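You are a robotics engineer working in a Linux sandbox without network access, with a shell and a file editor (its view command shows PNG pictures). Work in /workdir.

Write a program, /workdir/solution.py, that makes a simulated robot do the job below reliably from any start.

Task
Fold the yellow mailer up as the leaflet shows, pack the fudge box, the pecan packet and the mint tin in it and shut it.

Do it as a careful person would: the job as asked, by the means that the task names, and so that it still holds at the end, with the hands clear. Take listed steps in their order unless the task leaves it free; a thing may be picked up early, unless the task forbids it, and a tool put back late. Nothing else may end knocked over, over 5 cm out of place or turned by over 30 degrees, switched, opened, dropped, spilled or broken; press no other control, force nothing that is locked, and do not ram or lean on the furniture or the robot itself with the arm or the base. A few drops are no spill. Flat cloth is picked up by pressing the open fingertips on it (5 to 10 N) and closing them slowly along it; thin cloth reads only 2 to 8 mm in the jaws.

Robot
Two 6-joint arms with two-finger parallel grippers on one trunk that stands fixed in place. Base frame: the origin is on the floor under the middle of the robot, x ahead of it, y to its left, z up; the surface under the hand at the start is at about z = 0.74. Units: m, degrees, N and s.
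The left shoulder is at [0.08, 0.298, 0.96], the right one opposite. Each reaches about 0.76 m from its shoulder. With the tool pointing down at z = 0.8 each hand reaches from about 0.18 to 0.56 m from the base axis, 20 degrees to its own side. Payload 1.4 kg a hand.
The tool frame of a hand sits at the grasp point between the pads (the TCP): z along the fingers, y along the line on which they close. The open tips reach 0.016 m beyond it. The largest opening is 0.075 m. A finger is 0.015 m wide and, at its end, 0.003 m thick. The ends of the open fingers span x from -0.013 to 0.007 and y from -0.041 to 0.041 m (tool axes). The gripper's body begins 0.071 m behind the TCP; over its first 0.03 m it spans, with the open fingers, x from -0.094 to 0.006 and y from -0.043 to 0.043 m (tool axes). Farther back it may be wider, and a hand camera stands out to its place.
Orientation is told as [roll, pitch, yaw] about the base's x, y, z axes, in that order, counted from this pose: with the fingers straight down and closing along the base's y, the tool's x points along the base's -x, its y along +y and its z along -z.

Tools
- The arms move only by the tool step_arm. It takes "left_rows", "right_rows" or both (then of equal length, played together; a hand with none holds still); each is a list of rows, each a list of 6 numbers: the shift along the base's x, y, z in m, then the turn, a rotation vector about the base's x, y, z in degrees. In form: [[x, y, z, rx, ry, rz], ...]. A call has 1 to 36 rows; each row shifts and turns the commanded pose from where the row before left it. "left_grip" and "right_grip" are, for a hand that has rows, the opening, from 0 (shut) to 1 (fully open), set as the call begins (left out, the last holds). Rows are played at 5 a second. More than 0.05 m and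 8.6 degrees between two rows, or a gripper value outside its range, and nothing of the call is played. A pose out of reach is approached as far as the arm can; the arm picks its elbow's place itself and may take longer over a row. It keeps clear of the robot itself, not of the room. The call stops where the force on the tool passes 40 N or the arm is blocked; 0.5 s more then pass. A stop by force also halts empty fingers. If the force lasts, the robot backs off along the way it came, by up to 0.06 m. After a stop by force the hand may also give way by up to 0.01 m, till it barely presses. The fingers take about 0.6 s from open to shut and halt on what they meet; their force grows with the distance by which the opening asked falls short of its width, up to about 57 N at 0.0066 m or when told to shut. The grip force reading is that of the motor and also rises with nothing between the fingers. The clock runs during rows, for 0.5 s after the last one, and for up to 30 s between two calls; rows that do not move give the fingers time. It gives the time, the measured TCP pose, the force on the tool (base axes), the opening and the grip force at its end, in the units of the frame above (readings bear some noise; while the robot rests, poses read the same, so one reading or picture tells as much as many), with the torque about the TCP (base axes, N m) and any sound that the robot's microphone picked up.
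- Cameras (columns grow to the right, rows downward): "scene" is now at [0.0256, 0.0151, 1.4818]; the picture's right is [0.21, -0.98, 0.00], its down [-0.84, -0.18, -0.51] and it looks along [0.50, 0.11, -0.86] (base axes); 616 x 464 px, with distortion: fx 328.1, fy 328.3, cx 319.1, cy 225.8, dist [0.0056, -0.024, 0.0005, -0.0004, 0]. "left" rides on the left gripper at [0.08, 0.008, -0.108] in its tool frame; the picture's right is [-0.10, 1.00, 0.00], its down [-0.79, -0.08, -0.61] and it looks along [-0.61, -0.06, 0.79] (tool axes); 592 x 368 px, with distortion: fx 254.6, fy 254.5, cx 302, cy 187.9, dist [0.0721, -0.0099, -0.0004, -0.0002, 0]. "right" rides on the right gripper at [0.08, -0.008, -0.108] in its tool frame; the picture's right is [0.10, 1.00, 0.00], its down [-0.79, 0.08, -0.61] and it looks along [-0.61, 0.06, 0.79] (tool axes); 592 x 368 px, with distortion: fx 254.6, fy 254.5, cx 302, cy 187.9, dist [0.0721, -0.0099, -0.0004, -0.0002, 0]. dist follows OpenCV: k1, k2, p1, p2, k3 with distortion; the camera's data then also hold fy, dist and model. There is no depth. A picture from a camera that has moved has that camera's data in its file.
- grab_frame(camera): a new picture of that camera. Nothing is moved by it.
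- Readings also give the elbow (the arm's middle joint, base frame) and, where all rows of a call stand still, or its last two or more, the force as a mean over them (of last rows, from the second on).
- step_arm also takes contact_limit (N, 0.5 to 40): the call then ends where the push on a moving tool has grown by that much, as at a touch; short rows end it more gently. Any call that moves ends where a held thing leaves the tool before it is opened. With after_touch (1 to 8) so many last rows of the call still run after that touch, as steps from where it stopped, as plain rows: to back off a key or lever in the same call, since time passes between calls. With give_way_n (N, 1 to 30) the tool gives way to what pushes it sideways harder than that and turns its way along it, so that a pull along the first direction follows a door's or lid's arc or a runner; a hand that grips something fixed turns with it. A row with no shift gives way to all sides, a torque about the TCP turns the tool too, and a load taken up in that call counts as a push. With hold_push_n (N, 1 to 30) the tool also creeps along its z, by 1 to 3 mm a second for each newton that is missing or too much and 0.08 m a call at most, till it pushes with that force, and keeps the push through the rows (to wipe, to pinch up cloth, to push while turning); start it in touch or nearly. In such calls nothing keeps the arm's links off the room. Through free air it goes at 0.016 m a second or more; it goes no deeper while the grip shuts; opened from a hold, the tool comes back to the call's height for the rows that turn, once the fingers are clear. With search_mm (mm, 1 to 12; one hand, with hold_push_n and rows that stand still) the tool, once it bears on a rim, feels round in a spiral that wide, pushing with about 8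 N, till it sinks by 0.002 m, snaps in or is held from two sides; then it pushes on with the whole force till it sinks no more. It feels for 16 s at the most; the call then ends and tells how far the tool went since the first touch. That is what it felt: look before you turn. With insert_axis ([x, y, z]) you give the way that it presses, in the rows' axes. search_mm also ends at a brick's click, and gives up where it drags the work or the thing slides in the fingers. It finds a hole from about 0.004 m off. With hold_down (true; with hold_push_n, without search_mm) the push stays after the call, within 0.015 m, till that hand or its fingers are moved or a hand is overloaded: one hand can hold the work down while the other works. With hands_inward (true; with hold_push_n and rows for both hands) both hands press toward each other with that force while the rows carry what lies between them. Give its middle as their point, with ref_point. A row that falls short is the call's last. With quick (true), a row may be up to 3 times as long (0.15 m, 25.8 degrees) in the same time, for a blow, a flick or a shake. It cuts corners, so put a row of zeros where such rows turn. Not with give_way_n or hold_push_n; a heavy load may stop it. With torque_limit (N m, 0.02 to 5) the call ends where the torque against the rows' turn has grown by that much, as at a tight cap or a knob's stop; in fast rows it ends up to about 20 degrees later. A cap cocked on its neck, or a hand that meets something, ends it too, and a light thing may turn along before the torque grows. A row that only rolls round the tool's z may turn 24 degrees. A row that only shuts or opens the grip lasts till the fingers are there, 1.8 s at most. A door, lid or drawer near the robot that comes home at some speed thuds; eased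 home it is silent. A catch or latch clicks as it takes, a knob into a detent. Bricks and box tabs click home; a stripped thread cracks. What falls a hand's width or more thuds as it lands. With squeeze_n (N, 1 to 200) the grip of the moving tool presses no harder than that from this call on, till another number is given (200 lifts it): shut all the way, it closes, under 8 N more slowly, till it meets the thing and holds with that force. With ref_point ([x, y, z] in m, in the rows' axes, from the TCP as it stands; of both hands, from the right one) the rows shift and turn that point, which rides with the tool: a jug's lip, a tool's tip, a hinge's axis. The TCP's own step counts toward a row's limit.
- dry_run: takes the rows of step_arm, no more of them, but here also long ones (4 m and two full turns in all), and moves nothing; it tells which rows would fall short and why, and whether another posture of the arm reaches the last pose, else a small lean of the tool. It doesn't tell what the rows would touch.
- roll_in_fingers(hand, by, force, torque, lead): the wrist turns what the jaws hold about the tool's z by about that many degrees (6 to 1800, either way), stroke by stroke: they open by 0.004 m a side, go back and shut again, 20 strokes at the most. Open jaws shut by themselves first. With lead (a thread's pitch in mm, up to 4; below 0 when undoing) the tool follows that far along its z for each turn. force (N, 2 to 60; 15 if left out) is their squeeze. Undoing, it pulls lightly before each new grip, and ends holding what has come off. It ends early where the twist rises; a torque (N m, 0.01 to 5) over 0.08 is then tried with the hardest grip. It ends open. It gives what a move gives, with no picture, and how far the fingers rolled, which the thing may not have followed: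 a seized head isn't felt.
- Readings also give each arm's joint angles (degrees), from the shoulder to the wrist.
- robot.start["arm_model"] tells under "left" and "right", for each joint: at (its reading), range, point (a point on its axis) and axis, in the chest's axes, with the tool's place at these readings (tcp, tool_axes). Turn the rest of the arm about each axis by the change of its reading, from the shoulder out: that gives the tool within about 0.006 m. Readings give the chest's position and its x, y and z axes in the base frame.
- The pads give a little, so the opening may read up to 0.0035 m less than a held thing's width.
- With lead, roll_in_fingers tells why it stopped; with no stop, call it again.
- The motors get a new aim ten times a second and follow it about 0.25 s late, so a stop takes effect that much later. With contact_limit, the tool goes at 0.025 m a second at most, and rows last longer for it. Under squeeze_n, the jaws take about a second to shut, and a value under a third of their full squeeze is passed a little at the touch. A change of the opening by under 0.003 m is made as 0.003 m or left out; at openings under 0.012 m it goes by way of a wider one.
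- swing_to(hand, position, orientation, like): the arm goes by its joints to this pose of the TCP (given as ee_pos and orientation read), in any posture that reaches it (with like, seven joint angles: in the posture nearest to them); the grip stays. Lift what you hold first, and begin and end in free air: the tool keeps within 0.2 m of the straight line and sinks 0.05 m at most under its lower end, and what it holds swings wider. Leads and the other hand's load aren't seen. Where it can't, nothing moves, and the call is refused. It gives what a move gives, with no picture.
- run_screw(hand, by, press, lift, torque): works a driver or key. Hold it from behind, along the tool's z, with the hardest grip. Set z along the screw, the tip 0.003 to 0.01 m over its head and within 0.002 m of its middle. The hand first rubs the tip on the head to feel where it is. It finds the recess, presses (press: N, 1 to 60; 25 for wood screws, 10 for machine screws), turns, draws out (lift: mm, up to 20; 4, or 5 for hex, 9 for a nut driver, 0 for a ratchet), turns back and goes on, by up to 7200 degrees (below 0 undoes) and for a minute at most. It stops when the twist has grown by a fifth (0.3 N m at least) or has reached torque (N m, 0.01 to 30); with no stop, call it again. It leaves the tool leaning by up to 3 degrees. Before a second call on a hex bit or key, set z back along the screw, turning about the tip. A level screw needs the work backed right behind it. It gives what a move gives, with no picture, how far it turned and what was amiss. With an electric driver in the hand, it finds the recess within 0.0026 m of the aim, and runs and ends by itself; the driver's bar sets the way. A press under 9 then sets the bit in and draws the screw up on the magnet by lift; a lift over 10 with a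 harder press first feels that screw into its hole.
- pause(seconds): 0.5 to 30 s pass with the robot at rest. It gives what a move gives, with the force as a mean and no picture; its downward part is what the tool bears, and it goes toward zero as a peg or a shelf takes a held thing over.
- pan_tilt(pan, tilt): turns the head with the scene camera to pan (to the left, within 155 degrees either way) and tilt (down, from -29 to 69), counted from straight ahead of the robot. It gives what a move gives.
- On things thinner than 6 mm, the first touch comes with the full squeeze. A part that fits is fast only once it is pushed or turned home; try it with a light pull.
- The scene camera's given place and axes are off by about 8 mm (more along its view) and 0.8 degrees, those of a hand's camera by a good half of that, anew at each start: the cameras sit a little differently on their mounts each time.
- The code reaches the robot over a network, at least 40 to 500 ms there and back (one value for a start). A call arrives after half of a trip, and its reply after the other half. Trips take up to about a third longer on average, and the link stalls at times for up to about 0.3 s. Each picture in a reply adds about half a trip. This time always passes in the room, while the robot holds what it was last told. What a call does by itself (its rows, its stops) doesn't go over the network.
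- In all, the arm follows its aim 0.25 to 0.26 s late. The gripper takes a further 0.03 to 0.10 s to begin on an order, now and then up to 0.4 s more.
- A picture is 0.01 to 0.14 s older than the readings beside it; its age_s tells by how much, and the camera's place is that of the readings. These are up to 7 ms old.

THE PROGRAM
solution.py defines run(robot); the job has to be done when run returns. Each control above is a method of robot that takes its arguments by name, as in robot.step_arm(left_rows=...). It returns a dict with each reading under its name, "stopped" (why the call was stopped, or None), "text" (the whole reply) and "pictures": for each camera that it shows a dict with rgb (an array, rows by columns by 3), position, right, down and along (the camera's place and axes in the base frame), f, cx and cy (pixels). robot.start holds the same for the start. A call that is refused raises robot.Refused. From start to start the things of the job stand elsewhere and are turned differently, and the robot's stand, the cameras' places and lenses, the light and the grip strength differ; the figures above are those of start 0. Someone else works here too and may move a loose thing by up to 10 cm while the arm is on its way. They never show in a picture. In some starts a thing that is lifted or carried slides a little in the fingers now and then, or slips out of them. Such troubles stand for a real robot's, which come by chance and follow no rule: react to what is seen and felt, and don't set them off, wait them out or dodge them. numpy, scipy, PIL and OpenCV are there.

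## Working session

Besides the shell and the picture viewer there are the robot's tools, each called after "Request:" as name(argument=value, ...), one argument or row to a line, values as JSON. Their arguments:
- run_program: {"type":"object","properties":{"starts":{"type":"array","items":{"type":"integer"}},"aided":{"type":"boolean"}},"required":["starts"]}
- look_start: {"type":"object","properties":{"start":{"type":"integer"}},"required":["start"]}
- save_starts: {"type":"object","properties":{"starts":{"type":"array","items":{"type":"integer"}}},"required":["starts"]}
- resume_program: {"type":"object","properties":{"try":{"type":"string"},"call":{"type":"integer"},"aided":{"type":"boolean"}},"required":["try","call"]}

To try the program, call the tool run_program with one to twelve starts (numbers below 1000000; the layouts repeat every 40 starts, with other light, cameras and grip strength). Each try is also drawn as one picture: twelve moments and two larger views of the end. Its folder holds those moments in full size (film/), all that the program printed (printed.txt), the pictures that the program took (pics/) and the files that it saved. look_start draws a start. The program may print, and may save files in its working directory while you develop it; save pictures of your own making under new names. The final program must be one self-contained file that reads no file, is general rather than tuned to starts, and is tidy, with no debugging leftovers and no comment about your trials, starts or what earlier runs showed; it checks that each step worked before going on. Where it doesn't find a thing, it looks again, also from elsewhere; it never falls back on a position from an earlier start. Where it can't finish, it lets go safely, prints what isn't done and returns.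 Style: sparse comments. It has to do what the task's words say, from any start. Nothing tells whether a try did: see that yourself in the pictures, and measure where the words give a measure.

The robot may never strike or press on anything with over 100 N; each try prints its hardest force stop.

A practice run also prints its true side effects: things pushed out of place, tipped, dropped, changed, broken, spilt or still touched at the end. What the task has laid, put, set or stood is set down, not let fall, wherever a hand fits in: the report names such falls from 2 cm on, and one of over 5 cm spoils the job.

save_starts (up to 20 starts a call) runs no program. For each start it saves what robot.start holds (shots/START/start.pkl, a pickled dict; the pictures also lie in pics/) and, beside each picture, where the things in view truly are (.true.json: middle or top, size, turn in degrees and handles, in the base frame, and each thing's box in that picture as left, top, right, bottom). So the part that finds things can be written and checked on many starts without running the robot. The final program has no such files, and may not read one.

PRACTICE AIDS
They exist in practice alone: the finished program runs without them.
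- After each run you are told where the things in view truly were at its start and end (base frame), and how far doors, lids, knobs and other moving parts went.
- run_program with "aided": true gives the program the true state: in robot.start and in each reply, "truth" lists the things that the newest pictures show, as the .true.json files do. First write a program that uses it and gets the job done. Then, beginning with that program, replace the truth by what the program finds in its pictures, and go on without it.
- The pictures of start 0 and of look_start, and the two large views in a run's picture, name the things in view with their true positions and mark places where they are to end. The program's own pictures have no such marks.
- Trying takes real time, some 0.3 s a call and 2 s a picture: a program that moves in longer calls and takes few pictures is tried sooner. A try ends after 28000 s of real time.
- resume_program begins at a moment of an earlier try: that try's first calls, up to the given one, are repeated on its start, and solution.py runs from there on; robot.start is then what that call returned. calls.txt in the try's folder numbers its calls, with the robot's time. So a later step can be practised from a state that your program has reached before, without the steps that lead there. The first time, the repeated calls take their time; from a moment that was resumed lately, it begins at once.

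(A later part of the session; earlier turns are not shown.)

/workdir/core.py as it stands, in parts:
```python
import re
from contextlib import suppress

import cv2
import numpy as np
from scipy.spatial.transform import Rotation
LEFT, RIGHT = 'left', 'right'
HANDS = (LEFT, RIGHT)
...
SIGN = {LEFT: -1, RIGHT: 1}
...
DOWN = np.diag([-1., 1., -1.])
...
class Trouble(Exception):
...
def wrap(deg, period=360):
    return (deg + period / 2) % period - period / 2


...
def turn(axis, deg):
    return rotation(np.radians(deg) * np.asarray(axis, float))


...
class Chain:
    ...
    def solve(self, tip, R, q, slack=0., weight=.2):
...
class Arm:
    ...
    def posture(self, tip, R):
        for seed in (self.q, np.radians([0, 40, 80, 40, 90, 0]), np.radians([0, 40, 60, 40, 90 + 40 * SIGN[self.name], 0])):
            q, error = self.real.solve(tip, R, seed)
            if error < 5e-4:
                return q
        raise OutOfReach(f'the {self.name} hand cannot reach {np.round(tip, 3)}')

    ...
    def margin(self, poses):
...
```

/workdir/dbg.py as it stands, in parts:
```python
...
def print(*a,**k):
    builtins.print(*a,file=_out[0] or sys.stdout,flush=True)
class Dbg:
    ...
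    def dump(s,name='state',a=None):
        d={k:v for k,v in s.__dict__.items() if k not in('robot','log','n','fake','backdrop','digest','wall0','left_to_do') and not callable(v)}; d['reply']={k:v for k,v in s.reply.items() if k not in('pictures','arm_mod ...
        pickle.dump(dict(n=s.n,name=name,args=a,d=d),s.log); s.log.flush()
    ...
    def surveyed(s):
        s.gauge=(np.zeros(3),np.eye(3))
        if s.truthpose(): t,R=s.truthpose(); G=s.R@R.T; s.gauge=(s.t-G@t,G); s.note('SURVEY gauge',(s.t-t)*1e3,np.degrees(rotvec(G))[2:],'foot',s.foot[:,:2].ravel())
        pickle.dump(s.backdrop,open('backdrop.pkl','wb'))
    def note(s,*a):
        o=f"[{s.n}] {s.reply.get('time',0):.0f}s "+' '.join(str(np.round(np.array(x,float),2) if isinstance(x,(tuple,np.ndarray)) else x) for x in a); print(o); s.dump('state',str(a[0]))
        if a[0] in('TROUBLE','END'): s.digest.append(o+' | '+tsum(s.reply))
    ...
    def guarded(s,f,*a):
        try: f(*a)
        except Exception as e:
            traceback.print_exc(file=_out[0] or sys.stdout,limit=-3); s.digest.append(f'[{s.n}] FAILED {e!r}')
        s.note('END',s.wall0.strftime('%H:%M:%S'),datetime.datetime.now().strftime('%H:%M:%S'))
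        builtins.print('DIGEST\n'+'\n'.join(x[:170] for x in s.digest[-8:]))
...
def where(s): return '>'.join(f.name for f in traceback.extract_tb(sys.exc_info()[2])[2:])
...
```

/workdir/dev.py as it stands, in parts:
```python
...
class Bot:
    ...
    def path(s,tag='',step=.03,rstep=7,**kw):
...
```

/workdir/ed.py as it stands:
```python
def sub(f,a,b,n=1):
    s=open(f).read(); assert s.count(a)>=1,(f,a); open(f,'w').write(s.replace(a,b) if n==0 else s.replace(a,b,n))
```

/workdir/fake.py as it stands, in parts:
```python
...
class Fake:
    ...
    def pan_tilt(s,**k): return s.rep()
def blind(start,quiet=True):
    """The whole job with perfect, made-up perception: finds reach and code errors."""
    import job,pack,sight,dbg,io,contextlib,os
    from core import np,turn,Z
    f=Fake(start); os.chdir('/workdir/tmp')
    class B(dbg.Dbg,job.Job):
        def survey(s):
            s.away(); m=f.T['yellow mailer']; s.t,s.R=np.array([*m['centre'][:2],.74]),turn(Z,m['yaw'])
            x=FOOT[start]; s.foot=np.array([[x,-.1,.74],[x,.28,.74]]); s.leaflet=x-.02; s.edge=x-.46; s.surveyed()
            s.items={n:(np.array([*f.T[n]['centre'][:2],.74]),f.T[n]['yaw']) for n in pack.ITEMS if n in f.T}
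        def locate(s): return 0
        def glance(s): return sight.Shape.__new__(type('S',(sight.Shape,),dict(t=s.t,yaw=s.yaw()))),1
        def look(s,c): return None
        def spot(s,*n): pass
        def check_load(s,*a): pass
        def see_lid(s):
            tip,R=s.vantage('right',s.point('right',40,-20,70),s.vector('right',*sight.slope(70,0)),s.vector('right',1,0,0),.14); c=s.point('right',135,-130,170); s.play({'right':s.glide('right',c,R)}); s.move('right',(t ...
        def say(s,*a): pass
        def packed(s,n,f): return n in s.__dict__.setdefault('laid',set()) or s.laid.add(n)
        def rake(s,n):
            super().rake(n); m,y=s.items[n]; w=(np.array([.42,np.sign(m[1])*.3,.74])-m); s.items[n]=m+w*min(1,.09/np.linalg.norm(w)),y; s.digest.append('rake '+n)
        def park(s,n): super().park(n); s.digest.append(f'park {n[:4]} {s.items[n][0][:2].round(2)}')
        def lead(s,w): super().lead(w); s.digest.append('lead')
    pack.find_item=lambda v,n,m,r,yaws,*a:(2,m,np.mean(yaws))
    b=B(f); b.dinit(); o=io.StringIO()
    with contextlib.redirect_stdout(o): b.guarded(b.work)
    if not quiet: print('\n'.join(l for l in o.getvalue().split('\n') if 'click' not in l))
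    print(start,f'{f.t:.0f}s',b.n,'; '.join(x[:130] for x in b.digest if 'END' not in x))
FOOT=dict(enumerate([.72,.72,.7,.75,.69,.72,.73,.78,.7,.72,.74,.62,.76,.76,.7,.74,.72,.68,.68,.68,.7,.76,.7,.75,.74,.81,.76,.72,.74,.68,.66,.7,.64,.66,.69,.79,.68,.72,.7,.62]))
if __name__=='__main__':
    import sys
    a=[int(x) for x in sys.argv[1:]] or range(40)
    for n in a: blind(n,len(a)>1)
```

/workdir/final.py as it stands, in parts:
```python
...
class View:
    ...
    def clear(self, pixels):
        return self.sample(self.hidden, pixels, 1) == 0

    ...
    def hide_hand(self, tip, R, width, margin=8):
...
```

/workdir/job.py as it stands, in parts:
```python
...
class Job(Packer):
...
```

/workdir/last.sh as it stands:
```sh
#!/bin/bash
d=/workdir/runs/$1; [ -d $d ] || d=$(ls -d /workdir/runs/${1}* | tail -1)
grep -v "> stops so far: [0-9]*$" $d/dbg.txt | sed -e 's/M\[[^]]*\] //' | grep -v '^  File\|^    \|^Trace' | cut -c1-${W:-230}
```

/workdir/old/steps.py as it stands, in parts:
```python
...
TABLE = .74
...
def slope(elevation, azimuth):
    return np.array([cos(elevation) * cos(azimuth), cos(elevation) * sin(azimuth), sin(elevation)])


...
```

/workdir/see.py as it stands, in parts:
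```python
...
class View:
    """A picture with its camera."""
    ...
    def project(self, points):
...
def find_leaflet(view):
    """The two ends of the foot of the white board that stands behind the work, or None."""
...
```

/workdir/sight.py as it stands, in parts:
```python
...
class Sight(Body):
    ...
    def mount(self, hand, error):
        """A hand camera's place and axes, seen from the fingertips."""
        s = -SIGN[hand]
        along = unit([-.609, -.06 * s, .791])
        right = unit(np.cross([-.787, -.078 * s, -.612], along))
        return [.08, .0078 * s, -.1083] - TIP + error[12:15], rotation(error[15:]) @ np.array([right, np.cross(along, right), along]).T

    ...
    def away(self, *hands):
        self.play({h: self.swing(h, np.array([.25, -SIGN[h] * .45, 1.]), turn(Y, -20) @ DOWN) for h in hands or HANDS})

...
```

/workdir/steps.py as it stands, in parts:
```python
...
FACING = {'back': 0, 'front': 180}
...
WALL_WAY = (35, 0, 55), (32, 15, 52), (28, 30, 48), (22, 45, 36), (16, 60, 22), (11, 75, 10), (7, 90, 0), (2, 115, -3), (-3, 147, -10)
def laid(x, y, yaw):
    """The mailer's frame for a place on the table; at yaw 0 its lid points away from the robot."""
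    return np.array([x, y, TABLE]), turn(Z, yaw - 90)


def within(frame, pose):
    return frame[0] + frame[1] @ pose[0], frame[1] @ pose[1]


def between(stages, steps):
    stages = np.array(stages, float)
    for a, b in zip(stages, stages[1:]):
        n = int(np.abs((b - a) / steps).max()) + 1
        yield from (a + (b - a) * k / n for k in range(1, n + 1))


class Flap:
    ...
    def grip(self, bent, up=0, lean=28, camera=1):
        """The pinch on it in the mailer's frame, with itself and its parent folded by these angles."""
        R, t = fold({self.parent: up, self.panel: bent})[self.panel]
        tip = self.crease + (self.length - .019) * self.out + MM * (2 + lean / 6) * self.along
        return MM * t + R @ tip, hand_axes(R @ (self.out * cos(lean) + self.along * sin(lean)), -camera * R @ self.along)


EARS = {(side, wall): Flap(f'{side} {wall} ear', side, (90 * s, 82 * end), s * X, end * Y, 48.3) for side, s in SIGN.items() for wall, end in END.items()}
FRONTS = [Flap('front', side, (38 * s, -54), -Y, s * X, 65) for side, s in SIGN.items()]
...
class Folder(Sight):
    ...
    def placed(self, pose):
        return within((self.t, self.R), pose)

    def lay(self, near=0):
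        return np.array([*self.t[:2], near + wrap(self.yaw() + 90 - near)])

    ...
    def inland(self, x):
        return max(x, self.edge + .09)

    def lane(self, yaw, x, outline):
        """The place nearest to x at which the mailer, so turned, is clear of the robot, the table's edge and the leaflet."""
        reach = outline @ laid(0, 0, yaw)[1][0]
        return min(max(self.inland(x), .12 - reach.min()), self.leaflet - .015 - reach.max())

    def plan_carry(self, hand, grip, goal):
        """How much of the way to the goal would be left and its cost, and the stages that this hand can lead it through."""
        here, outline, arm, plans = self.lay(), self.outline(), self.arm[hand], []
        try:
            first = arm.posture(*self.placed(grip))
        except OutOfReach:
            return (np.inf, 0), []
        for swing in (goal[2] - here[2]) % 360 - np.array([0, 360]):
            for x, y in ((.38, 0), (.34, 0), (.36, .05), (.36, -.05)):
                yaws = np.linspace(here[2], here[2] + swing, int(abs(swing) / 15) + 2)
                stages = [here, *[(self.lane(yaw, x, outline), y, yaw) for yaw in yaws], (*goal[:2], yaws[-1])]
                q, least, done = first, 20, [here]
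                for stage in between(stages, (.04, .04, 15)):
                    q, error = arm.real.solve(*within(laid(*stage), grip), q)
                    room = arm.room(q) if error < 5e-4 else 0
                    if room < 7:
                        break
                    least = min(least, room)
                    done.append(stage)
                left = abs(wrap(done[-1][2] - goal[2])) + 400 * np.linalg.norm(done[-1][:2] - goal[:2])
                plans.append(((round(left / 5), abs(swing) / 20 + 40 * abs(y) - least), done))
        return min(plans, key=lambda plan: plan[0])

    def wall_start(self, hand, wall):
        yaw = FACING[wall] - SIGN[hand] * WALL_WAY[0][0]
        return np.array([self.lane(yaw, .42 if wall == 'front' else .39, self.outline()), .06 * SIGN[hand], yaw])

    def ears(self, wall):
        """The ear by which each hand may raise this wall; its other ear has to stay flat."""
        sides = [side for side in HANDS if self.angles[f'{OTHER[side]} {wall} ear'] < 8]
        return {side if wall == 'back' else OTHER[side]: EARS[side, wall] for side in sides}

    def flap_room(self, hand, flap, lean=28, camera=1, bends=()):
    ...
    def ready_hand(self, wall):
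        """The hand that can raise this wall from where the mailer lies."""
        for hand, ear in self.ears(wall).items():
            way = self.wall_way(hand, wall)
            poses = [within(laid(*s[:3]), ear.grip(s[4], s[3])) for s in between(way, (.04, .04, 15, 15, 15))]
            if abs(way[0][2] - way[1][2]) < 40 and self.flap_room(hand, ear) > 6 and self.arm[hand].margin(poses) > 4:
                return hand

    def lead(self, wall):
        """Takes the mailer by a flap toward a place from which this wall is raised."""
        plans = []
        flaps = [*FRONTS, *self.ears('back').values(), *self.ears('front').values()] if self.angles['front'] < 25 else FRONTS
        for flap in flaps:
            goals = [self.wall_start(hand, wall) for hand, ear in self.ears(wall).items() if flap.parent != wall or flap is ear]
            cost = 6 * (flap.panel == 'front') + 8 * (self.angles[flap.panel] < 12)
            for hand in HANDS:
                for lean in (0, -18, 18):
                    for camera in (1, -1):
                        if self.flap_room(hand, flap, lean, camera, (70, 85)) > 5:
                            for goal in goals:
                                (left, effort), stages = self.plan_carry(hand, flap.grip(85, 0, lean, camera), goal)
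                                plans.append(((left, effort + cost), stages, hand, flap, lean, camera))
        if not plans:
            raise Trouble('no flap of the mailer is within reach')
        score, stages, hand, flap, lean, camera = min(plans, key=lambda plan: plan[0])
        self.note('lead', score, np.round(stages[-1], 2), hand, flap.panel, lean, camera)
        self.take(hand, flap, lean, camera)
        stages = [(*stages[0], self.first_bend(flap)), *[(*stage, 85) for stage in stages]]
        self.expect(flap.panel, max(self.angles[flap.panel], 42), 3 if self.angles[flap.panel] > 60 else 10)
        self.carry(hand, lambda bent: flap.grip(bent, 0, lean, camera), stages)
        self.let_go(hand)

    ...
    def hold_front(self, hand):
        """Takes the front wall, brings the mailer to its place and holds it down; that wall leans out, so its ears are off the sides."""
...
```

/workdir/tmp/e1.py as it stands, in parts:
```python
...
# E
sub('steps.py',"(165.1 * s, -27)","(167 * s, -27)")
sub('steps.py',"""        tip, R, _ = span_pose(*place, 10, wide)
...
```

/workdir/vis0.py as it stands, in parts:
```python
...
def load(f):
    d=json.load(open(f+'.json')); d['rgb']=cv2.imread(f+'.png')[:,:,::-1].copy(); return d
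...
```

```bash
cd /workdir && cat > tmp/lay.py <<'E'
import pickle,numpy as np,json,glob
F=pickle.load(open('/workdir/tmp/feet.pkl','rb'))
for n,f in F.items():
    T={}
    for g in glob.glob(f'/workdir/shots/{n}/pics/*.true.json'):
        for t in json.load(open(g))['things']: T[t['name']]=t
    m=T['yellow mailer']
    print(n,f[:,:2].round(2).tolist(),np.round(m['centre'][:2],2),round(m['yaw']+90),[ (k[:3],*np.round(T[k]['centre'][:2],2).tolist()) for k in ('fudge box','pecan packet','mint tin') if k in T])
E
python3 tmp/lay.py; W=200 ./last.sh 115_start29 | tail -5; grep -E "lead|STEP|TROUBLE" runs/115_start29/dbg.txt | cut -c1-170 | head -40
```

```text
0 [[0.72, 0.1], [0.68, 0.47]] [0.4  0.11] 1 [('fud', 0.3, 0.41), ('pec', 0.55, 0.33), ('min', 0.44, -0.32)]
1 [[0.75, -0.07], [0.75, 0.31]] [ 0.52 -0.13] 156 [('fud', 0.48, 0.36), ('pec', 0.35, 0.25), ('min', 0.36, -0.25)]
2 [[0.69, -0.02], [0.62, 0.35]] [0.41 0.08] -70 [('fud', 0.26, 0.34), ('pec', 0.43, 0.34), ('min', 0.36, -0.32)]
3 [[0.79, -0.06], [0.71, 0.31]] [ 0.41 -0.  ] 8 [('fud', 0.45, 0.35), ('pec', 0.5, 0.26), ('min', 0.44, -0.38)]
4 [[0.66, -0.2], [0.69, 0.18]] [0.4 0. ] -77 [('fud', 0.49, 0.41), ('pec', 0.48, 0.26), ('min', 0.24, -0.21)]
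5 [[0.75, -0.13], [0.68, 0.25]] [ 0.34 -0.09] 1 [('fud', 0.29, 0.2), ('pec', 0.49, 0.24), ('min', 0.58, -0.3)]
6 [[0.68, -0.25], [0.76, 0.13]] [0.34 0.  ] 4 [('fud', 0.41, 0.23), ('pec', 0.58, 0.24), ('min', 0.42, -0.38)]
7 [[0.83, -0.25], [0.74, 0.12]] [ 0.44 -0.13] 49 [('fud', 0.37, 0.27), ('pec', 0.55, 0.3), ('min', 0.49, -0.36)]
8 [[0.65, -0.27], [0.67, 0.11]] [0.41 0.03] 264 [('fud', 0.24, 0.45), ('pec', 0.56, 0.25), ('min', 0.24, -0.26)]
9 [[0.71, -0.23], [0.71, 0.15]] [0.39 0.17] -56 [('fud', 0.39, 0.45), ('pec', 0.49, 0.43), ('min', 0.27, -0.33)]
10 [[0.76, -0.11], [0.73, 0.27]] [0.46 0.04] 7 [('fud', 0.64, 0.37), ('pec', 0.54, 0.28), ('min', 0.46, -0.33)]
11 [[0.64, -0.17], [0.68, 0.21]] [ 0.36 -0.25] 60 [('fud', 0.25, 0.01), ('pec', 0.23, 0.19), ('min', 0.2, -0.49)]
12 [[0.77, -0.16], [0.75, 0.22]] [ 0.46 -0.02] 205 [('fud', 0.39, 0.23), ('pec', 0.51, 0.28), ('min', 0.41, -0.34)]
13 [[0.79, -0.28], [0.79, 0.1]] [ 0.43 -0.02] 13 [('fud', 0.47, 0.32), ('pec', 0.59, 0.28), ('min', 0.44, -0.35)]
14 [[0.68, -0.39], [0.68, -0.01]] [ 0.31 -0.14] -10 [('fud', 0.29, 0.32), ('pec', 0.5, 0.13), ('min', 0.49, -0.42)]
15 [[0.65, -0.16], [0.72, 0.21]] [0.39 0.08] -19 [('fud', 0.44, 0.4), ('pec', 0.6, 0.31), ('min', 0.41, -0.19)]
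16 [[0.72, -0.22], [0.77, 0.16]] [0.44 0.14] -16 [('fud', 0.36, 0.52), ('pec', 0.3, 0.36), ('min', 0.46, -0.2)]
17 [[0.69, -0.07], [0.72, 0.31]] [0.42 0.13] 145 [('fud', 0.29, 0.4), ('pec', 0.48, 0.46), ('min', 0.34, -0.25)]
18 [[0.63, -0.08], [0.68, 0.3]] [ 0.33 -0.  ] -29 [('fud', 0.38, 0.44), ('pec', 0.55, 0.35), ('min', 0.4, -0.34)]
19 [[0.7, -0.26], [0.7, 0.12]] [ 0.54 -0.06] 209 [('fud', 0.41, 0.37), ('pec', 0.34, 0.26), ('min', 0.4, -0.38)]
20 [[0.7, -0.08], [0.7, 0.3]] [0.46 0.16] -71 [('fud', 0.41, 0.48), ('pec', 0.28, 0.36), ('min', 0.38, -0.24)]
21 [[0.76, -0.03], [0.76, 0.35]] [0.44 0.03] -15 [('fud', 0.41, 0.41), ('pec', 0.61, 0.3), ('min', 0.5, -0.31)]
22 [[0.66, 0.05], [0.66, 0.43]] [0.47 0.04] 163 [('fud', 0.35, 0.49), ('pec', 0.48, 0.37), ('min', 0.27, -0.12)]
23 [[0.75, -0.08], [0.75, 0.3]] [0.43 0.  ] -4 [('fud', 0.31, 0.37), ('pec', 0.57, 0.28), ('min', 0.41, -0.32)]
24 [[0.74, -0.22], [0.74, 0.16]] [ 0.35 -0.05] -14 [('fud', 0.47, 0.29), ('pec', 0.61, 0.17), ('min', 0.42, -0.29)]
25 [[0.84, -0.13], [0.8, 0.24]] [ 0.45 -0.04] -26 [('fud', 0.58, 0.35), ('pec', 0.71, 0.11), ('min', 0.7, -0.29)]
26 [[0.74, -0.24], [0.77, 0.14]] [0.46 0.01] 9 [('fud', 0.36, 0.38), ('pec', 0.6, 0.28), ('min', 0.53, -0.31)]
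27 [[0.69, -0.33], [0.77, 0.04]] [ 0.48 -0.1 ] 181 [('fud', 0.39, 0.16), ('pec', 0.6, 0.14), ('min', 0.3, -0.34)]
28 [[0.72, -0.15], [0.81, 0.22]] [0.44 0.04] -9 [('fud', 0.41, 0.36), ('pec', 0.52, 0.4), ('min', 0.58, -0.21)]
29 [[0.6, -0.28], [0.64, 0.1]] [ 0.29 -0.15] 17 [('fud', 0.52, 0.06), ('pec', 0.36, 0.13), ('min', 0.51, -0.32)]
30 [[0.64, -0.19], [0.72, 0.19]] [ 0.37 -0.15] 27 [('fud', 0.45, 0.15), ('pec', 0.26, 0.24), ('min', 0.35, -0.37)]
31 [[0.68, -0.22], [0.71, 0.16]] [ 0.41 -0.09] 56 [('fud', 0.39, 0.36), ('pec', 0.53, 0.25), ('min', 0.29, -0.43)]
32 [[0.66, -0.04], [0.63, 0.34]] [ 0.39 -0.04] 267 [('fud', 0.26, 0.37), ('pec', 0.26, 0.22), ('min', 0.22, -0.3)]
33 [[0.71, -0.2], [0.62, 0.17]] [0.29 0.03] -32 [('fud', 0.31, 0.32), ('pec', 0.52, 0.14), ('min', 0.34, -0.32)]
34 [[0.66, -0.25], [0.7, 0.12]] [ 0.38 -0.07] -29 [('fud', 0.29, 0.29), ('pec', 0.57, 0.19), ('min', 0.36, -0.34)]
35 [[0.79, -0.05], [0.77, 0.33]] [0.41 0.08] 2 [('fud', 0.64, 0.26), ('pec', 0.55, 0.29), ('min', 0.58, -0.12)]
36 [[0.86, -0.27], [0.86, 0.11]] [ 0.46 -0.16] 69 [('fud', 0.38, 0.33), ('pec', 0.33, 0.17), ('min', 0.31, -0.34)]
37 [[0.73, -0.33], [0.74, 0.05]] [ 0.41 -0.06] 54 [('fud', 0.31, 0.22), ('pec', 0.46, 0.27), ('min', 0.28, -0.33)]
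38 [[0.7, -0.18], [0.7, 0.2]] [ 0.42 -0.03] 248 [('fud', 0.29, 0.33), ('pec', 0.44, 0.23), ('min', 0.28, -0.39)]
39 [[0.58, -0.31], [0.66, 0.07]] [0.47 0.01] 176 [('fud', 0.3, 0.3), ('pec', 0.19, 0.21), ('min', 0.26, -0.2)]
[470] let go r[42 -54 49] e[1 -4 -2] F[0 1 0] w2.6/59  | y-57 t1 F=83 B=1 lfe=2 lbe=1 rbe=48 
[475] see q0.98 err(1.0,1.2,-0.2) moved 4/1 rbe~44 | y-57 t0 F=73 lfe=2 rfe=-1 lbe=1 lw=1 
[475] 862s TROUBLE raise_wall the mailer could not be turned 
core.Trouble: the mailer could not be turned
[475] 862s END 07:24:15 07:36:45
[1] 1s STEP survey
[34] 61s STEP clear_table
[84] 138s STEP raise_wall front
[84] 138s lead [9.   4.45] [  0.39  -0.05 145.  ] right right back ear -18 1
[135] 242s lead [  0.   -19.99] [  0.41   0.06 145.  ] left right back ear 0 -1
[192] 358s STEP raise_wall back
[192] 358s lead [15.    4.16] [ 0.32  0.05 37.7 ] right front -18 1
[203] 384s lead [13.  -0.8] [ 0.3   0.05 23.5 ] right front 18 1
[214] 404s lead [13.   -2.54] [ 0.3   0.05 24.19] right front 18 1
[225] 424s lead [13.   -3.66] [ 0.3   0.05 24.97] right front 18 1
[236] 444s lead [13.  -4.3] [ 0.3   0.05 25.41] right front 18 1
[247] 464s TROUBLE raise_wall the mailer could not be turned 
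[249] 465s STEP raise_wall back
[249] 465s lead [13.  -4.8] [ 0.3   0.05 25.76] right front 18 1
[260] 486s lead [14.   -5.25] [ 0.3   0.05 26.07] right front 18 1
[271] 506s lead [14.   -5.89] [ 0.3   0.05 26.51] right front 18 1
[282] 526s lead [14.   -6.39] [ 0.31  0.05 26.86] right front 18 1
[293] 545s lead [14.   -6.83] [ 0.31  0.05 27.16] right front 18 1
[304] 565s TROUBLE raise_wall the mailer could not be turned 
[306] 566s STEP raise_wall back
[306] 566s lead [14.   -7.73] [ 0.31  0.05 27.78] right front 18 1
[317] 586s lead [14.   -8.36] [ 0.31  0.05 28.22] right front 18 1
[328] 606s lead [14.   -8.81] [ 0.31  0.05 28.8 ] right front 18 1
[339] 625s lead [13.  -8.8] [ 0.31  0.06 29.06] right front -18 -1
[350] 645s lead [14.   -8.77] [ 0.31  0.05 29.54] right front 18 1
[361] 665s TROUBLE raise_wall the mailer could not be turned 
[363] 666s STEP raise_wall back
[363] 666s lead [14.   -8.75] [ 0.31  0.05 29.93] right front 18 1
[374] 686s lead [14.   -8.73] [ 0.31  0.05 30.39] right front 18 1
[385] 706s lead [14.   -8.71] [ 0.31  0.05 30.81] right front 18 1
[396] 726s lead [14.   -8.69] [ 0.31  0.05 31.27] right front 18 1
[407] 745s lead [14.   -8.67] [ 0.31  0.05 31.6 ] right front 18 1
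[418] 765s TROUBLE raise_wall the mailer could not be turned 
[420] 766s STEP raise_wall back
[420] 766s lead [14.   -8.65] [ 0.31  0.05 31.97] right front 18 1
[431] 785s lead [14.   -8.64] [ 0.31  0.05 32.19] right front 18 1
[442] 804s lead [14.   -8.63] [ 0.31  0.05 32.42] right front 18 1
[453] 824s lead [14.   -8.61] [ 0.31  0.05 32.9 ] right front 18 1
[464] 843s lead [14.   -8.59] [ 0.31  0.05 33.25] right front 18 1
[475] 862s TROUBLE raise_wall the mailer could not be turned 
```

```bash
cd /workdir && cp steps.py tmp/steps_115.py && cp pack.py tmp/pack_115.py && python3 - <<'E'
from ed import sub
sub('steps.py','''    def lane(self, yaw, x, outline):
        """The place nearest to x at which the mailer, so turned, is clear of the robot, the table's edge and the leaflet."""
        reach = outline @ laid(0, 0, yaw)[1][0]
        return min(max(self.inland(x), .12 - reach.min()), self.leaflet - .015 - reach.max())

    def plan_carry(self, hand, grip, goal):
        """How much of the way to the goal would be left and its cost, and the stages that this hand can lead it through."""
        here, outline, arm, plans = self.lay(), self.outline(), self.arm[hand], []
        try:
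            first = arm.posture(*self.placed(grip))
        except OutOfReach:
            return (np.inf, 0), []
        for swing in (goal[2] - here[2]) % 360 - np.array([0, 360]):
            for x, y in ((.38, 0), (.34, 0), (.36, .05), (.36, -.05)):
                yaws = np.linspace(here[2], here[2] + swing, int(abs(swing) / 15) + 2)
                stages = [here, *[(self.lane(yaw, x, outline), y, yaw) for yaw in yaws], (*goal[:2], yaws[-1])]
                q, least, done = first, 20, [here]
                for stage in between(stages, (.04, .04, 15)):
                    q, error = arm.real.solve(*within(laid(*stage), grip), q)
                    room = arm.room(q) if error < 5e-4 else 0
                    if room < 7:
                        break
                    least = min(least, room)
                    done.append(stage)
                left = abs(wrap(done[-1][2] - goal[2])) + 400 * np.linalg.norm(done[-1][:2] - goal[:2])
                plans.append(((round(left / 5), abs(swing) / 20 + 40 * abs(y) - least), done))
        return min(plans, key=lambda plan: plan[0])

    def wall_start(self, hand, wall):
        yaw = FACING[wall] - SIGN[hand] * WALL_WAY[0][0]
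        return np.array([self.lane(yaw, .42 if wall == 'front' else .39, self.outline()), .06 * SIGN[hand], yaw])
''','''    def lane(self, x, y, yaw, outline):
        """The place nearest to x at which the mailer, so turned, is clear of the robot, the table's edge and the leaflet."""
        ahead, aside, _ = laid(0, 0, yaw)[1] @ outline.T
        leaflet = np.interp(y + aside, self.foot[:, 1], self.foot[:, 0])
        return np.array([min(max(self.inland(x), .12 - ahead.min()), (leaflet - ahead).min() - .015), y, yaw])

    def plan_carry(self, hand, grip, goal, swing):
        """How much of the way to the goal would be left and its cost, and the stages that this hand can lead it through."""
        here, outline, arm, plans = self.lay(), self.outline(), self.arm[hand], []
        try:
            first = arm.posture(*self.placed(grip))
        except OutOfReach:
            return (np.inf, 0), [here]
        for x, y in ((.38, 0), (.34, 0), (.36, .05), (.36, -.05)):
            yaws = np.linspace(here[2], here[2] + swing, int(abs(swing) / 15) + 2)
            stages = [here, *[self.lane(x, y, yaw, outline) for yaw in yaws], (*goal[:2], yaws[-1])]
            q, least, done = first, 20, [here]
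            for stage in between(stages, (.04, .04, 15)):
                q, error = arm.real.solve(*within(laid(*stage), grip), q)
                room = arm.room(q) if error < 5e-4 else 0
                if room < 7:
                    break
                least = min(least, room)
                done.append(stage)
            left = abs(done[-1][2] - yaws[-1]) + 400 * np.linalg.norm(done[-1][:2] - goal[:2])
            plans.append(((round(left / 5), abs(swing) / 20 + 40 * abs(y) - least), done))
        return min(plans, key=lambda plan: plan[0])

    def wall_start(self, hand, wall):
        return self.lane(.42 if wall == 'front' else .39, .06 * SIGN[hand], FACING[wall] - SIGN[hand] * WALL_WAY[0][0], self.outline())
''')
sub('steps.py','''    def lead(self, wall):
        """Takes the mailer by a flap toward a place from which this wall is raised."""
        plans = []
        flaps = [*FRONTS, *self.ears('back').values(), *self.ears('front').values()] if self.angles['front'] < 25 else FRONTS
        for flap in flaps:
            goals = [self.wall_start(hand, wall) for hand, ear in self.ears(wall).items() if flap.parent != wall or flap is ear]
            cost = 6 * (flap.panel == 'front') + 8 * (self.angles[flap.panel] < 12)
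            for hand in HANDS:
                for lean in (0, -18, 18):
                    for camera in (1, -1):
                        if self.flap_room(hand, flap, lean, camera, (70, 85)) > 5:
                            for goal in goals:
                                (left, effort), stages = self.plan_carry(hand, flap.grip(85, 0, lean, camera), goal)
                                plans.append(((left, effort + cost), stages, hand, flap, lean, camera))
        if not plans:
            raise Trouble('no flap of the mailer is within reach')
        score, stages, hand, flap, lean, camera = min(plans, key=lambda plan: plan[0])
        self.note('lead', score, np.round(stages[-1], 2), hand, flap.panel, lean, camera)
''','''    def leads(self, wall):
        """Ways to take the mailer by a flap toward a place from which this wall is raised: the best for each place and sense of turning."""
        plans = {}
        flaps = [*FRONTS, *self.ears('back').values(), *self.ears('front').values()] if self.angles['front'] < 25 else FRONTS
        for flap in flaps:
            goals = [self.wall_start(hand, wall) for hand, ear in self.ears(wall).items() if flap.parent != wall or flap is ear]
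            cost = 6 * (flap.panel == 'front') + 8 * (self.angles[flap.panel] < 12)
            for hand, lean, camera in product(HANDS, (0, -18, 18), (1, -1)):
                if self.flap_room(hand, flap, lean, camera, (70, 85)) > 5:
                    for goal, sense in product(goals, (0, -360)):
                        (left, effort), stages = self.plan_carry(hand, flap.grip(85, 0, lean, camera), goal, (goal[2] - self.lay()[2]) % 360 + sense)
                        plans.setdefault((goal[2], sense), []).append(((left, effort + cost), stages, hand, flap, lean, camera))
        return sorted((min(ways, key=lambda plan: plan[0]) for ways in plans.values()), key=lambda plan: plan[0])

    def plan_lead(self, wall):
        """The first of the fewest leads after which this wall can be raised."""
        queue = [(self, None)]
        for state, first in queue:
            for plan in state.leads(wall):
                (_, stages, _, flap, *_), future = plan, copy(state)
                (future.t, future.R), future.angles = laid(*stages[-1]), {**state.angles, flap.panel: max(state.angles[flap.panel], 42)}
                if future.ready_hand(wall):
                    return first or plan
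                if len(queue) < 14 and len(stages) > 2:
                    queue.append((future, first or plan))
        if len(queue) == 1:
            raise Trouble('no flap of the mailer is within reach')
        return queue[1][1]

    def lead(self, wall):
        score, stages, hand, flap, lean, camera = self.plan_lead(wall)
        self.note('lead', score, np.round(stages[-1], 2), hand, flap.panel, lean, camera)
''')
sub('core.py','''from contextlib import suppress
''','''from contextlib import suppress
from copy import copy
from itertools import product
''')
s=open('fake.py').read()
s=s.replace('''def blind(start,quiet=True):''','''FEET=pickle.load(open('/workdir/tmp/feet.pkl','rb'))
def blind(start,quiet=True,seed=None,walls=False):''')
s=s.replace('''            x=FOOT[start]; s.foot=np.array([[x,-.1,.74],[x,.28,.74]]); s.leaflet=x-.02; s.edge=x-.46; s.surveyed()
''','''            s.foot=FEET[start].copy()
            if seed is not None:
                g=rng.uniform(-.012,.012,3)*[1,1,0]; s.t=s.t+g; s.foot=s.foot+g+rng.uniform(-.008,.008,(2,3))*[1,1,0]
                if seed%2:
                    for _ in range(50):
                        t=s.t+rng.uniform(.03,.1)*sight.slope(0,rng.uniform(0,360)); R=turn(Z,rng.uniform(-20,20))@s.R; P=t+s.outline()@R.T
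                        if t[0]>s.foot[:,0].mean()-.46+.09 and P[:,0].min()>.12 and (np.interp(P[:,1],s.foot[:,1],s.foot[:,0])-P[:,0]).min()>0: s.t,s.R=t,R; break
            s.leaflet,s.edge=s.foot[:,0].min(),s.foot[:,0].mean()-.46; s.surveyed(); s.digest.append(str(s.lay().round(2)))
''')
s=s.replace('''        def locate(s): return 0
''','''        def locate(s): return 0
        def let_go(s,h):
            super().let_go(h)
            if seed is not None: s.t=s.t+rng.normal(0,.004,3)*[1,1,0]; s.R=turn(Z,rng.normal(0,2))@s.R
        def fold_ears(s,h):
            if walls: s.hold_front('right'); raise KeyboardInterrupt
            super().fold_ears(h)
''')
s=s.replace("def lead(s,w): super().lead(w); s.digest.append('lead')","def lead(s,w): super().lead(w); s.digest.append('lead '+w[0])")
s=s.replace("f=Fake(start); os.chdir('/workdir/tmp')","f=Fake(start); os.chdir('/workdir/tmp'); rng=np.random.default_rng([start,seed or 0]); import time; t0=time.time()")
s=s.replace("    with contextlib.redirect_stdout(o): b.guarded(b.work)","    with contextlib.redirect_stdout(o),contextlib.suppress(KeyboardInterrupt): b.guarded(b.work)")
s=s.replace("print(start,f'{f.t:.0f}s',b.n,","print(start,seed,f'{f.t:.0f}s cpu{time.time()-t0:.0f}',b.n,")
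s=s[:s.index('FOOT=dict')]+'''if __name__=='__main__':
    import sys,os
    a=[int(x) for x in sys.argv[1:]] or range(40)
    for n in a:
        for seed in eval(os.environ.get('SEEDS','[None]')): blind(n,len(a)>1 or 'SEEDS' in os.environ,seed,'WALLS' in os.environ); sys.stdout.flush()
'''
open('fake.py','w').write(s)
E
export OMP_NUM_THREADS=1 OPENBLAS_NUM_THREADS=1; (WALLS=1 python3 fake.py $(seq 0 19) > tmp/f0.txt 2>&1 &  WALLS=1 python3 fake.py $(seq 20 39) > tmp/f1.txt 2>&1; wait); cat tmp/f0.txt tmp/f1.txt | sed -E 's/park [a-z]+ \[[^]]*\]/P/g' | cut -c1-220
```

```text
0 None 263s cpu9 129 [0.4  0.11 1.  ]; P; P; lead f; lead f; lead b; lead b
1 None 241s cpu5 119 [  0.52  -0.13 156.  ]; P; P; lead f; lead b; lead b
2 None 225s cpu4 110 [  0.41   0.08 -70.  ]; P; P; lead f; lead b
3 None 244s cpu6 119 [ 0.41 -0.    8.  ]; P; lead f; lead f; lead b
4 None 218s cpu3 109 [  0.4   0.  -77. ]; P; P; lead f; lead b
5 None 268s cpu8 129 [ 0.34 -0.09  1.  ]; P; P; lead f; lead f; lead b; lead b
6 None 260s cpu8 128 [0.34 0.   4.  ]; P; P; lead f; lead f; lead b; lead b
7 None 238s cpu5 124 [ 0.44 -0.13 49.  ]; P; P; P; lead f; lead b
8 None 216s cpu4 108 [  0.41   0.03 -96.  ]; P; P; lead f; lead b
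9 None 203s cpu4 97 [  0.39   0.17 -56.  ]; P; lead f; lead b
10 None 246s cpu7 120 [0.46 0.04 7.  ]; P; P; lead f; lead f; lead b
11 None 225s cpu4 109 [ 0.36 -0.25 60.  ]; P; P; lead f; lead b
12 None 254s cpu5 132 [   0.46   -0.02 -155.  ]; P; P; P; lead f; lead b; lead b
13 None 241s cpu7 119 [ 0.43 -0.02 13.  ]; P; lead f; lead f; lead b
14 None 263s cpu9 129 [  0.31  -0.14 -10.  ]; P; P; lead f; lead f; lead b; lead b
15 None 234s cpu9 113 [  0.39   0.08 -19.  ]; P; lead f; lead f; lead b; lead b
16 None 236s cpu10 114 [  0.44   0.14 -16.  ]; P; lead f; lead f; lead b; lead b
17 None 200s cpu2 101 [  0.42   0.13 145.  ]; P; P; lead b
18 None 237s cpu8 113 [  0.33  -0.   -29.  ]; P; lead f; lead f; lead b; lead b
19 None 213s cpu5 104 [   0.54   -0.06 -151.  ]; P; lead f; lead b; lead b
20 None 194s cpu4 94 [  0.46   0.16 -71.  ]; P; lead f; lead b
21 None 248s cpu7 120 [  0.44   0.03 -15.  ]; P; lead f; lead f; lead b
22 None 199s cpu4 96 [  0.47   0.04 163.  ]; P; lead f; lead b
23 None 270s cpu7 134 [ 0.43  0.   -4.  ]; P; P; lead f; lead f; lead b
24 None 298s cpu9 148 [  0.35  -0.05 -14.  ]; rake pecan packet; P; P; P; lead f; lead f; lead b; lead b
25 None 318s cpu8 149 [  0.45  -0.04 -26.  ]; rake mint tin; P; rake pecan packet; rake pecan packet; P; lead f; lead f; lead b
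26 None 253s cpu7 121 [0.46 0.01 9.  ]; P; lead f; lead f; lead b
27 None 253s cpu5 132 [   0.48   -0.1  -179.  ]; P; P; P; lead f; lead b; lead b
28 None 248s cpu6 120 [ 0.44  0.04 -9.  ]; P; lead f; lead f; lead b
29 None 275s cpu10 142 [ 0.29 -0.15 17.  ]; P; P; P; lead f; lead f; lead b; lead b
30 None 279s cpu10 142 [ 0.37 -0.15 27.  ]; P; P; P; lead f; lead f; lead b; lead b
31 None 208s cpu4 96 [ 0.41 -0.09 56.  ]; P; lead f; lead b
32 None 221s cpu3 109 [  0.39  -0.04 -93.  ]; P; P; lead f; lead b
33 None 275s cpu8 141 [  0.29   0.03 -32.  ]; P; P; P; lead f; lead f; lead b; lead b
34 None 235s cpu4 122 [  0.38  -0.07 -29.  ]; P; P; P; lead f; lead b
35 None 289s cpu7 141 [0.41 0.08 2.  ]; P; P; P; lead f; lead f; lead b; lead b
36 None 120s cpu4 69 [ 0.46 -0.16 69.  ]; P; P; lead f; [65] 117s TROUBLE raise_wall no flap of the mailer is within reach lead>lead>plan_lead | ; [66] 118s TROUBLE raise_wall no flap of the mailer is within reach lead>l
37 None 247s cpu4 124 [ 0.41 -0.06 54.  ]; P; P; P; lead f; lead b
38 None 214s cpu4 109 [   0.42   -0.03 -112.  ]; P; P; lead f; lead b
39 None 259s cpu4 129 [  0.47   0.01 176.  ]; P; rake pecan packet; P; P; lead f; lead b
```

```bash
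cd /workdir && ls shots/36/pics/ && cat > tmp/foot36.py <<'E'
import sys; sys.path.insert(0,'/workdir')
import pickle
from see import *
F=pickle.load(open('/workdir/tmp/feet.pkl','rb'))
ims=[]
for n in map(int,sys.argv[1:]):
    st=pickle.load(open(f'/workdir/shots/{n}/start.pkl','rb')); v=View(st['pictures']['scene']); im=v.rgb[...,::-1].copy()
    sc,f=find_leaflet(v); print(n,sc,f.round(2).tolist(),st['head pan, tilt'] if 'head pan, tilt' in st else '')
    a,b=np.int32(v.project(f)); cv2.line(im,a,b,(0,0,255),1)
    for x in (.2,.3,.4):
        P=np.int32(v.project(np.array([[x,y,.74] for y in np.linspace(-.6,.6,20)]))); cv2.polylines(im,[P],False,(255,0,0),1)
    ims.append(im)
cv2.imwrite('/workdir/tmp/v.png',np.vstack([np.hstack(ims[:2]),np.hstack(ims[2:4])]))
E
python3 tmp/foot36.py 36 25 13 7; ls runs | grep -E "start(36|25)$"
```

```text
000_left.json
000_left.png
000_left.true.json
000_right.json
000_right.png
000_right.true.json
000_scene.json
000_scene.png
000_scene.true.json
36 1.1704535 [[0.86, -0.27, 0.74], [0.86, 0.11, 0.74]] [3.1, 62.2]
25 1.4155078 [[0.83, -0.15, 0.74], [0.8, 0.23, 0.74]] [17.5, 56.3]
13 1.0837486 [[0.94, -0.3, 0.74], [0.9, 0.07, 0.74]] [10.7, 46.4]
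7 1.3257294 [[0.83, -0.25, 0.74], [0.74, 0.12, 0.74]] [-3.6, 60.0]
104_start25
105_start25
106_start25
```

View /workdir/tmp/v.png

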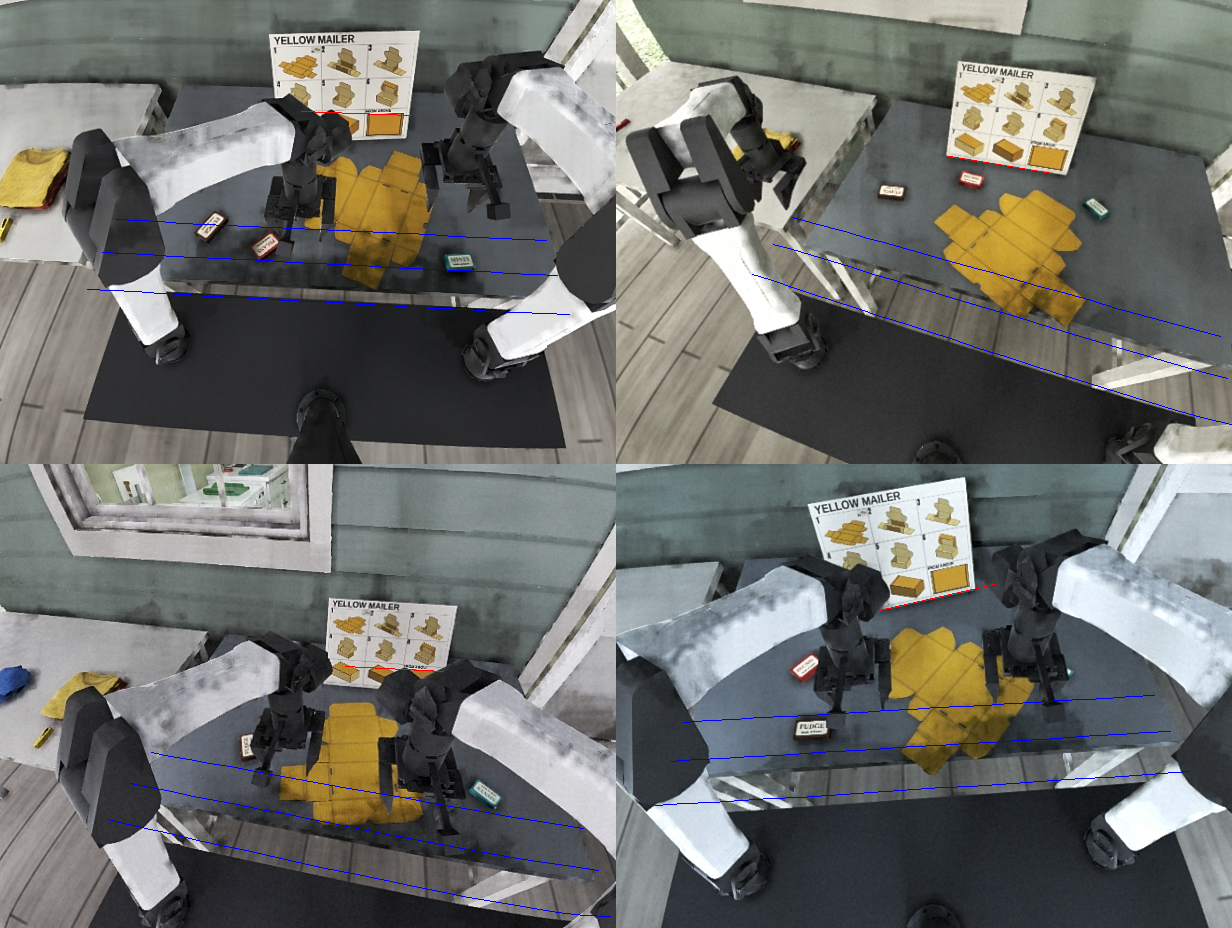

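```bash
cd /workdir && python3 - <<'E'
import pickle,numpy as np
F=pickle.load(open('tmp/feet.pkl','rb')); F[36]=np.array([[.73,-.25,.74],[.72,.13,.74]]); pickle.dump(F,open('tmp/feet.pkl','wb'))
E
export OMP_NUM_THREADS=1 OPENBLAS_NUM_THREADS=1; (SEEDS='[0,1,3]' WALLS=1 python3 fake.py $(seq 0 19) > tmp/f0.txt 2>&1 &  SEEDS='[0,1,3]' WALLS=1 python3 fake.py $(seq 20 39) > tmp/f1.txt 2>&1; wait); cat tmp/f0.txt tmp/f1.txt | sed -E 's/park [a-z]+ \[[^]]*\]/P/g' | grep -E "TROUBLE|FAILED|(lead.*){5}" | cut -c1-330; cat tmp/f0.txt tmp/f1.txt | awk '{print gsub(/lead [fb]/,"")}' | sort | uniq -c
```

```text
7 3 47s cpu11 34 [ 0.48 -0.08 65.05]; P; P; [30] 44s TROUBLE raise_wall no flap of the mailer is within reach lead>lead>plan_lead | ; [31] 45s TROUBLE raise_wall no flap of the mailer is within reach lead>lead>plan_lead | ; [32] 46s TROUBLE raise_wall no flap of the mailer is within reach lead>lead>plan_lead | ; [33] 46s TROUBLE
      1 0
      4 1
     45 2
     33 3
     37 4
```

```bash
cd /workdir && cat > tmp/cov2.py <<'E'
import sys; sys.path.insert(0,'/workdir')
from fake import *
import job,steps
from steps import *
f=Fake(7); s=job.Job(f); s.away()
def any_flap():
    for flap in [*FRONTS,*EARS.values()]:
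        for hand,lean,camera in product(HANDS,(0,-18,18),(1,-1)):
            if s.flap_room(hand,flap,lean,camera,(70,85))>5: return True
s.foot=np.array([[.8,-.2,.74],[.8,.2,.74]]); s.leaflet=.8; s.edge=float(sys.argv[1])
for x in eval(sys.argv[2]):
  for y in (-.2,-.1,0,.1,.2):
    o=''
    for yaw in range(0,360,15):
        s.t,s.R=laid(x,y,yaw); o+='#' if any_flap() else '.'
    print(x,y,o,flush=True)
E
export OMP_NUM_THREADS=1 OPENBLAS_NUM_THREADS=1; python3 tmp/cov2.py .25 '(.3,.38,.46)' > tmp/c0.txt & python3 tmp/cov2.py .3 '(.5,.54,.58)' > tmp/c1.txt; wait; cat tmp/c0.txt tmp/c1.txt; grep -n -i "drag" *.py | head
```

```text
0.3 -0.2 ########################
0.3 -0.1 ########################
0.3 0 ########################
0.3 0.1 ########################
0.3 0.2 ########################
0.38 -0.2 ########################
0.38 -0.1 ########################
0.38 0 ########################
0.38 0.1 ########################
0.38 0.2 ########################
0.46 -0.2 ########################
0.46 -0.1 ########################
0.46 0 ########################
0.46 0.1 ########################
0.46 0.2 ########################
0.5 -0.2 ########..#######.######
0.5 -0.1 #####.##################
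0.5 0 ######.###########.#####
0.5 0.1 ###################.####
0.5 0.2 #######.#######..#######
0.54 -0.2 ####.###..######...##.##
0.54 -0.1 #####.##.########.######
0.54 0 .####...####.####...####
0.54 0.1 #######.########.##.####
0.54 0.2 ###.##...######..###.###
0.58 -0.2 ####..##...#####...##..#
0.58 -0.1 ####...#....####....#...
0.58 0 .###.....###.###.....###
0.58 0.1 #...#....####....#...###
0.58 0.2 ##..##...#####...##..###
core.py:130:        self.command, self.q, self.drag, self.force = self.pose(reply), self.joints(reply), np.zeros(6), np.zeros(6)
core.py:169:    def aim(self, q, drag, force):
core.py:173:        q = q + FRICTION * drag + give / max(1, np.abs(give).max() / MOST_GIVE)
core.py:241:        states = {h: [(self.arm[h].q, self.arm[h].drag, self.arm[h].force, self.arm[h].command)] for h in tracks}
core.py:247:                drag = np.clip(last[1] + (q - last[0]) / np.radians(.15), -1, 1)
core.py:248:                p, R = self.arm[h].aim(q, drag, force)
core.py:249:                new[h] = q, drag, force, p - last[3][0], rotvec(R @ last[3][1].T)
core.py:251:            for h, (q, drag, force, shift, swing) in new.items():
core.py:254:                    states[h].append((q, drag, force, (p + shift / parts, rotation(swing / parts) @ R)))
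core.py:262:                arm.q, arm.drag, arm.force, arm.command = track[last]
```

```bash
cd /workdir && cat > tmp/cov3.py <<'E'
import sys; sys.path.insert(0,'/workdir')
from fake import *
import job,steps
from steps import *
f=Fake(39); s=job.Job(f); s.away()
xs,ys=np.arange(.15,.36,.02),np.arange(0,.57,.04)
P=np.array([[[x,y,TABLE+.017] for y in ys] for x in xs])
def cover(tip,R,width):
    v=View(f.start['pictures'][LEFT]); place,axes=s.mount(LEFT,np.zeros(18)); v.p,v.R=tip+R@place,R@axes
    v.hide_hand(tip,R,width,4)
    ok=np.all([v.clear(v.project(P+[dx,dy,0])) for dx in (-.035,0,.035) for dy in (-.035,0,.035)],0)
    d=P-v.p; r=np.linalg.norm(d,axis=2); depth=d@v.R[:,2]
    return ok&(r<.42)&(-d[...,2]/r>.7)
res=[]
for x,y,z,pitch,yaw in product((.22,.26,.3,.34),(.12,.2,.28,.36,.44),(.88,.92,.96),(0,10,20),(0,-45,45,90,-90,135,-135,180)):
    tip=np.array([x,y,z]); R=turn(Y,pitch)@turn(Z,yaw)@DOWN
    m=s.arm[LEFT].margin([(tip,R)])
    if m>8: res.append((cover(tip,R,0),(x,y,z,pitch,yaw,round(m))))
print(len(res))
W=np.where(P[...,0]<.26,1,.2)
left=np.ones(P.shape[:2],bool)
for k in range(3):
    res.sort(key=lambda r:-(r[0]*left*W).sum())
    print([r[1] for r in res[:5]]); c=res[0][0]
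    print('\n'.join(f'{x:.2f} '+''.join('#' if a else '.' for a in row) for x,row in zip(xs,c))); left&=~c
E
OMP_NUM_THREADS=1 python3 tmp/cov3.py; grep -hE "item " runs/115_start39/dbg.txt | head -20
```

```text
557
[(0.22, 0.28, 0.92, 20, 0, 9), (0.22, 0.28, 0.92, 10, 0, 8), (0.22, 0.36, 0.92, 20, 0, 10), (0.22, 0.2, 0.92, 20, 0, 10), (0.22, 0.36, 0.92, 10, 0, 8)]
0.15 .###########...
0.17 .#############.
0.19 .#############.
0.21 .#####..######.
0.23 .#####...#####.
0.25 .####....#####.
0.27 .####.....####.
0.29 .###......####.
0.31 .###......####.
0.33 ..#........###.
0.35 ..#........###.
[(0.22, 0.44, 0.92, 20, 0, 10), (0.22, 0.44, 0.88, 20, 0, 18), (0.26, 0.2, 0.92, 10, 0, 15), (0.26, 0.12, 0.88, 20, 0, 15), (0.22, 0.2, 0.92, 10, 0, 8)]
0.15 .....##########
0.17 .....##########
0.19 .....##########
0.21 .....#####..###
0.23 .....#####...##
0.25 .....####....##
0.27 .....####.....#
0.29 .....###......#
0.31 .....###......#
0.33 ......#........
0.35 ......#........
[(0.22, 0.2, 0.92, 10, 0, 8), (0.22, 0.2, 0.92, 20, 0, 10), (0.22, 0.2, 0.88, 20, 0, 12), (0.26, 0.2, 0.88, 20, 0, 16), (0.22, 0.2, 0.88, 10, 0, 8)]
0.15 ###............
0.17 ########.......
0.19 ###########....
0.21 ###########....
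0.23 ############...
0.25 ####...#####...
0.27 ###....#####...
0.29 ###....#####...
0.31 ##......####...
0.33 ##......####...
0.35 ##......###....
[38] item mint tin 2.30 [ 0.26  -0.195] 100 err[-2.  2.] 0 tilt 0
[38] item pecan packet -0.00 [ 0.125 -0.606] -10 err[ -62. -815.] -75 tilt 0
[38] item fudge box 2.36 [0.296 0.307] 0 err[-0. -3.] 3 tilt 0
[41] item pecan packet -0.00 [ 0.125 -0.606] -10 err[ -62. -815.] -75 tilt 0
[44] item pecan packet -0.00 [ 0.125 -0.606] -10 err[ -62. -815.] -75 tilt 0
[47] item pecan packet -0.00 [ 0.125 -0.606] -10 err[ -62. -815.] -75 tilt 0
[50] item pecan packet -0.00 [ 0.125 -0.606] -10 err[ -62. -815.] -75 tilt 0
[54] item mint tin 2.28 [ 0.26  -0.195] 100 err[-2.  2.] 0 tilt 0
[54] item pecan packet -0.00 [ 0.125 -0.606] -10 err[ -62. -815.] -75 tilt 0
[54] item fudge box 2.34 [0.296 0.307] 0 err[-0. -3.] 3 tilt 0
[57] item pecan packet -0.00 [ 0.125 -0.606] -10 err[ -62. -815.] -75 tilt 0
[60] item pecan packet -0.00 [ 0.125 -0.606] -10 err[ -62. -815.] -75 tilt 0
[63] item pecan packet -0.00 [ 0.125 -0.606] -10 err[ -62. -815.] -75 tilt 0
[66] item pecan packet -0.00 [ 0.125 -0.606] -10 err[ -62. -815.] -75 tilt 0
[70] item mint tin 2.31 [ 0.26  -0.195] 100 err[-2.  2.] 0 tilt 0
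[70] item pecan packet -0.00 [ 0.125 -0.606] -10 err[ -62. -815.] -75 tilt 0
[70] item fudge box 2.35 [0.296 0.307] 0 err[-0. -3.] 3 tilt 0
[73] item pecan packet -0.00 [ 0.125 -0.606] -10 err[ -62. -815.] -75 tilt 0
[76] item pecan packet -0.00 [ 0.125 -0.606] -10 err[ -62. -815.] -75 tilt 0
[79] item pecan packet -0.00 [ 0.125 -0.606] -10 err[ -62. -815.] -75 tilt 0
```

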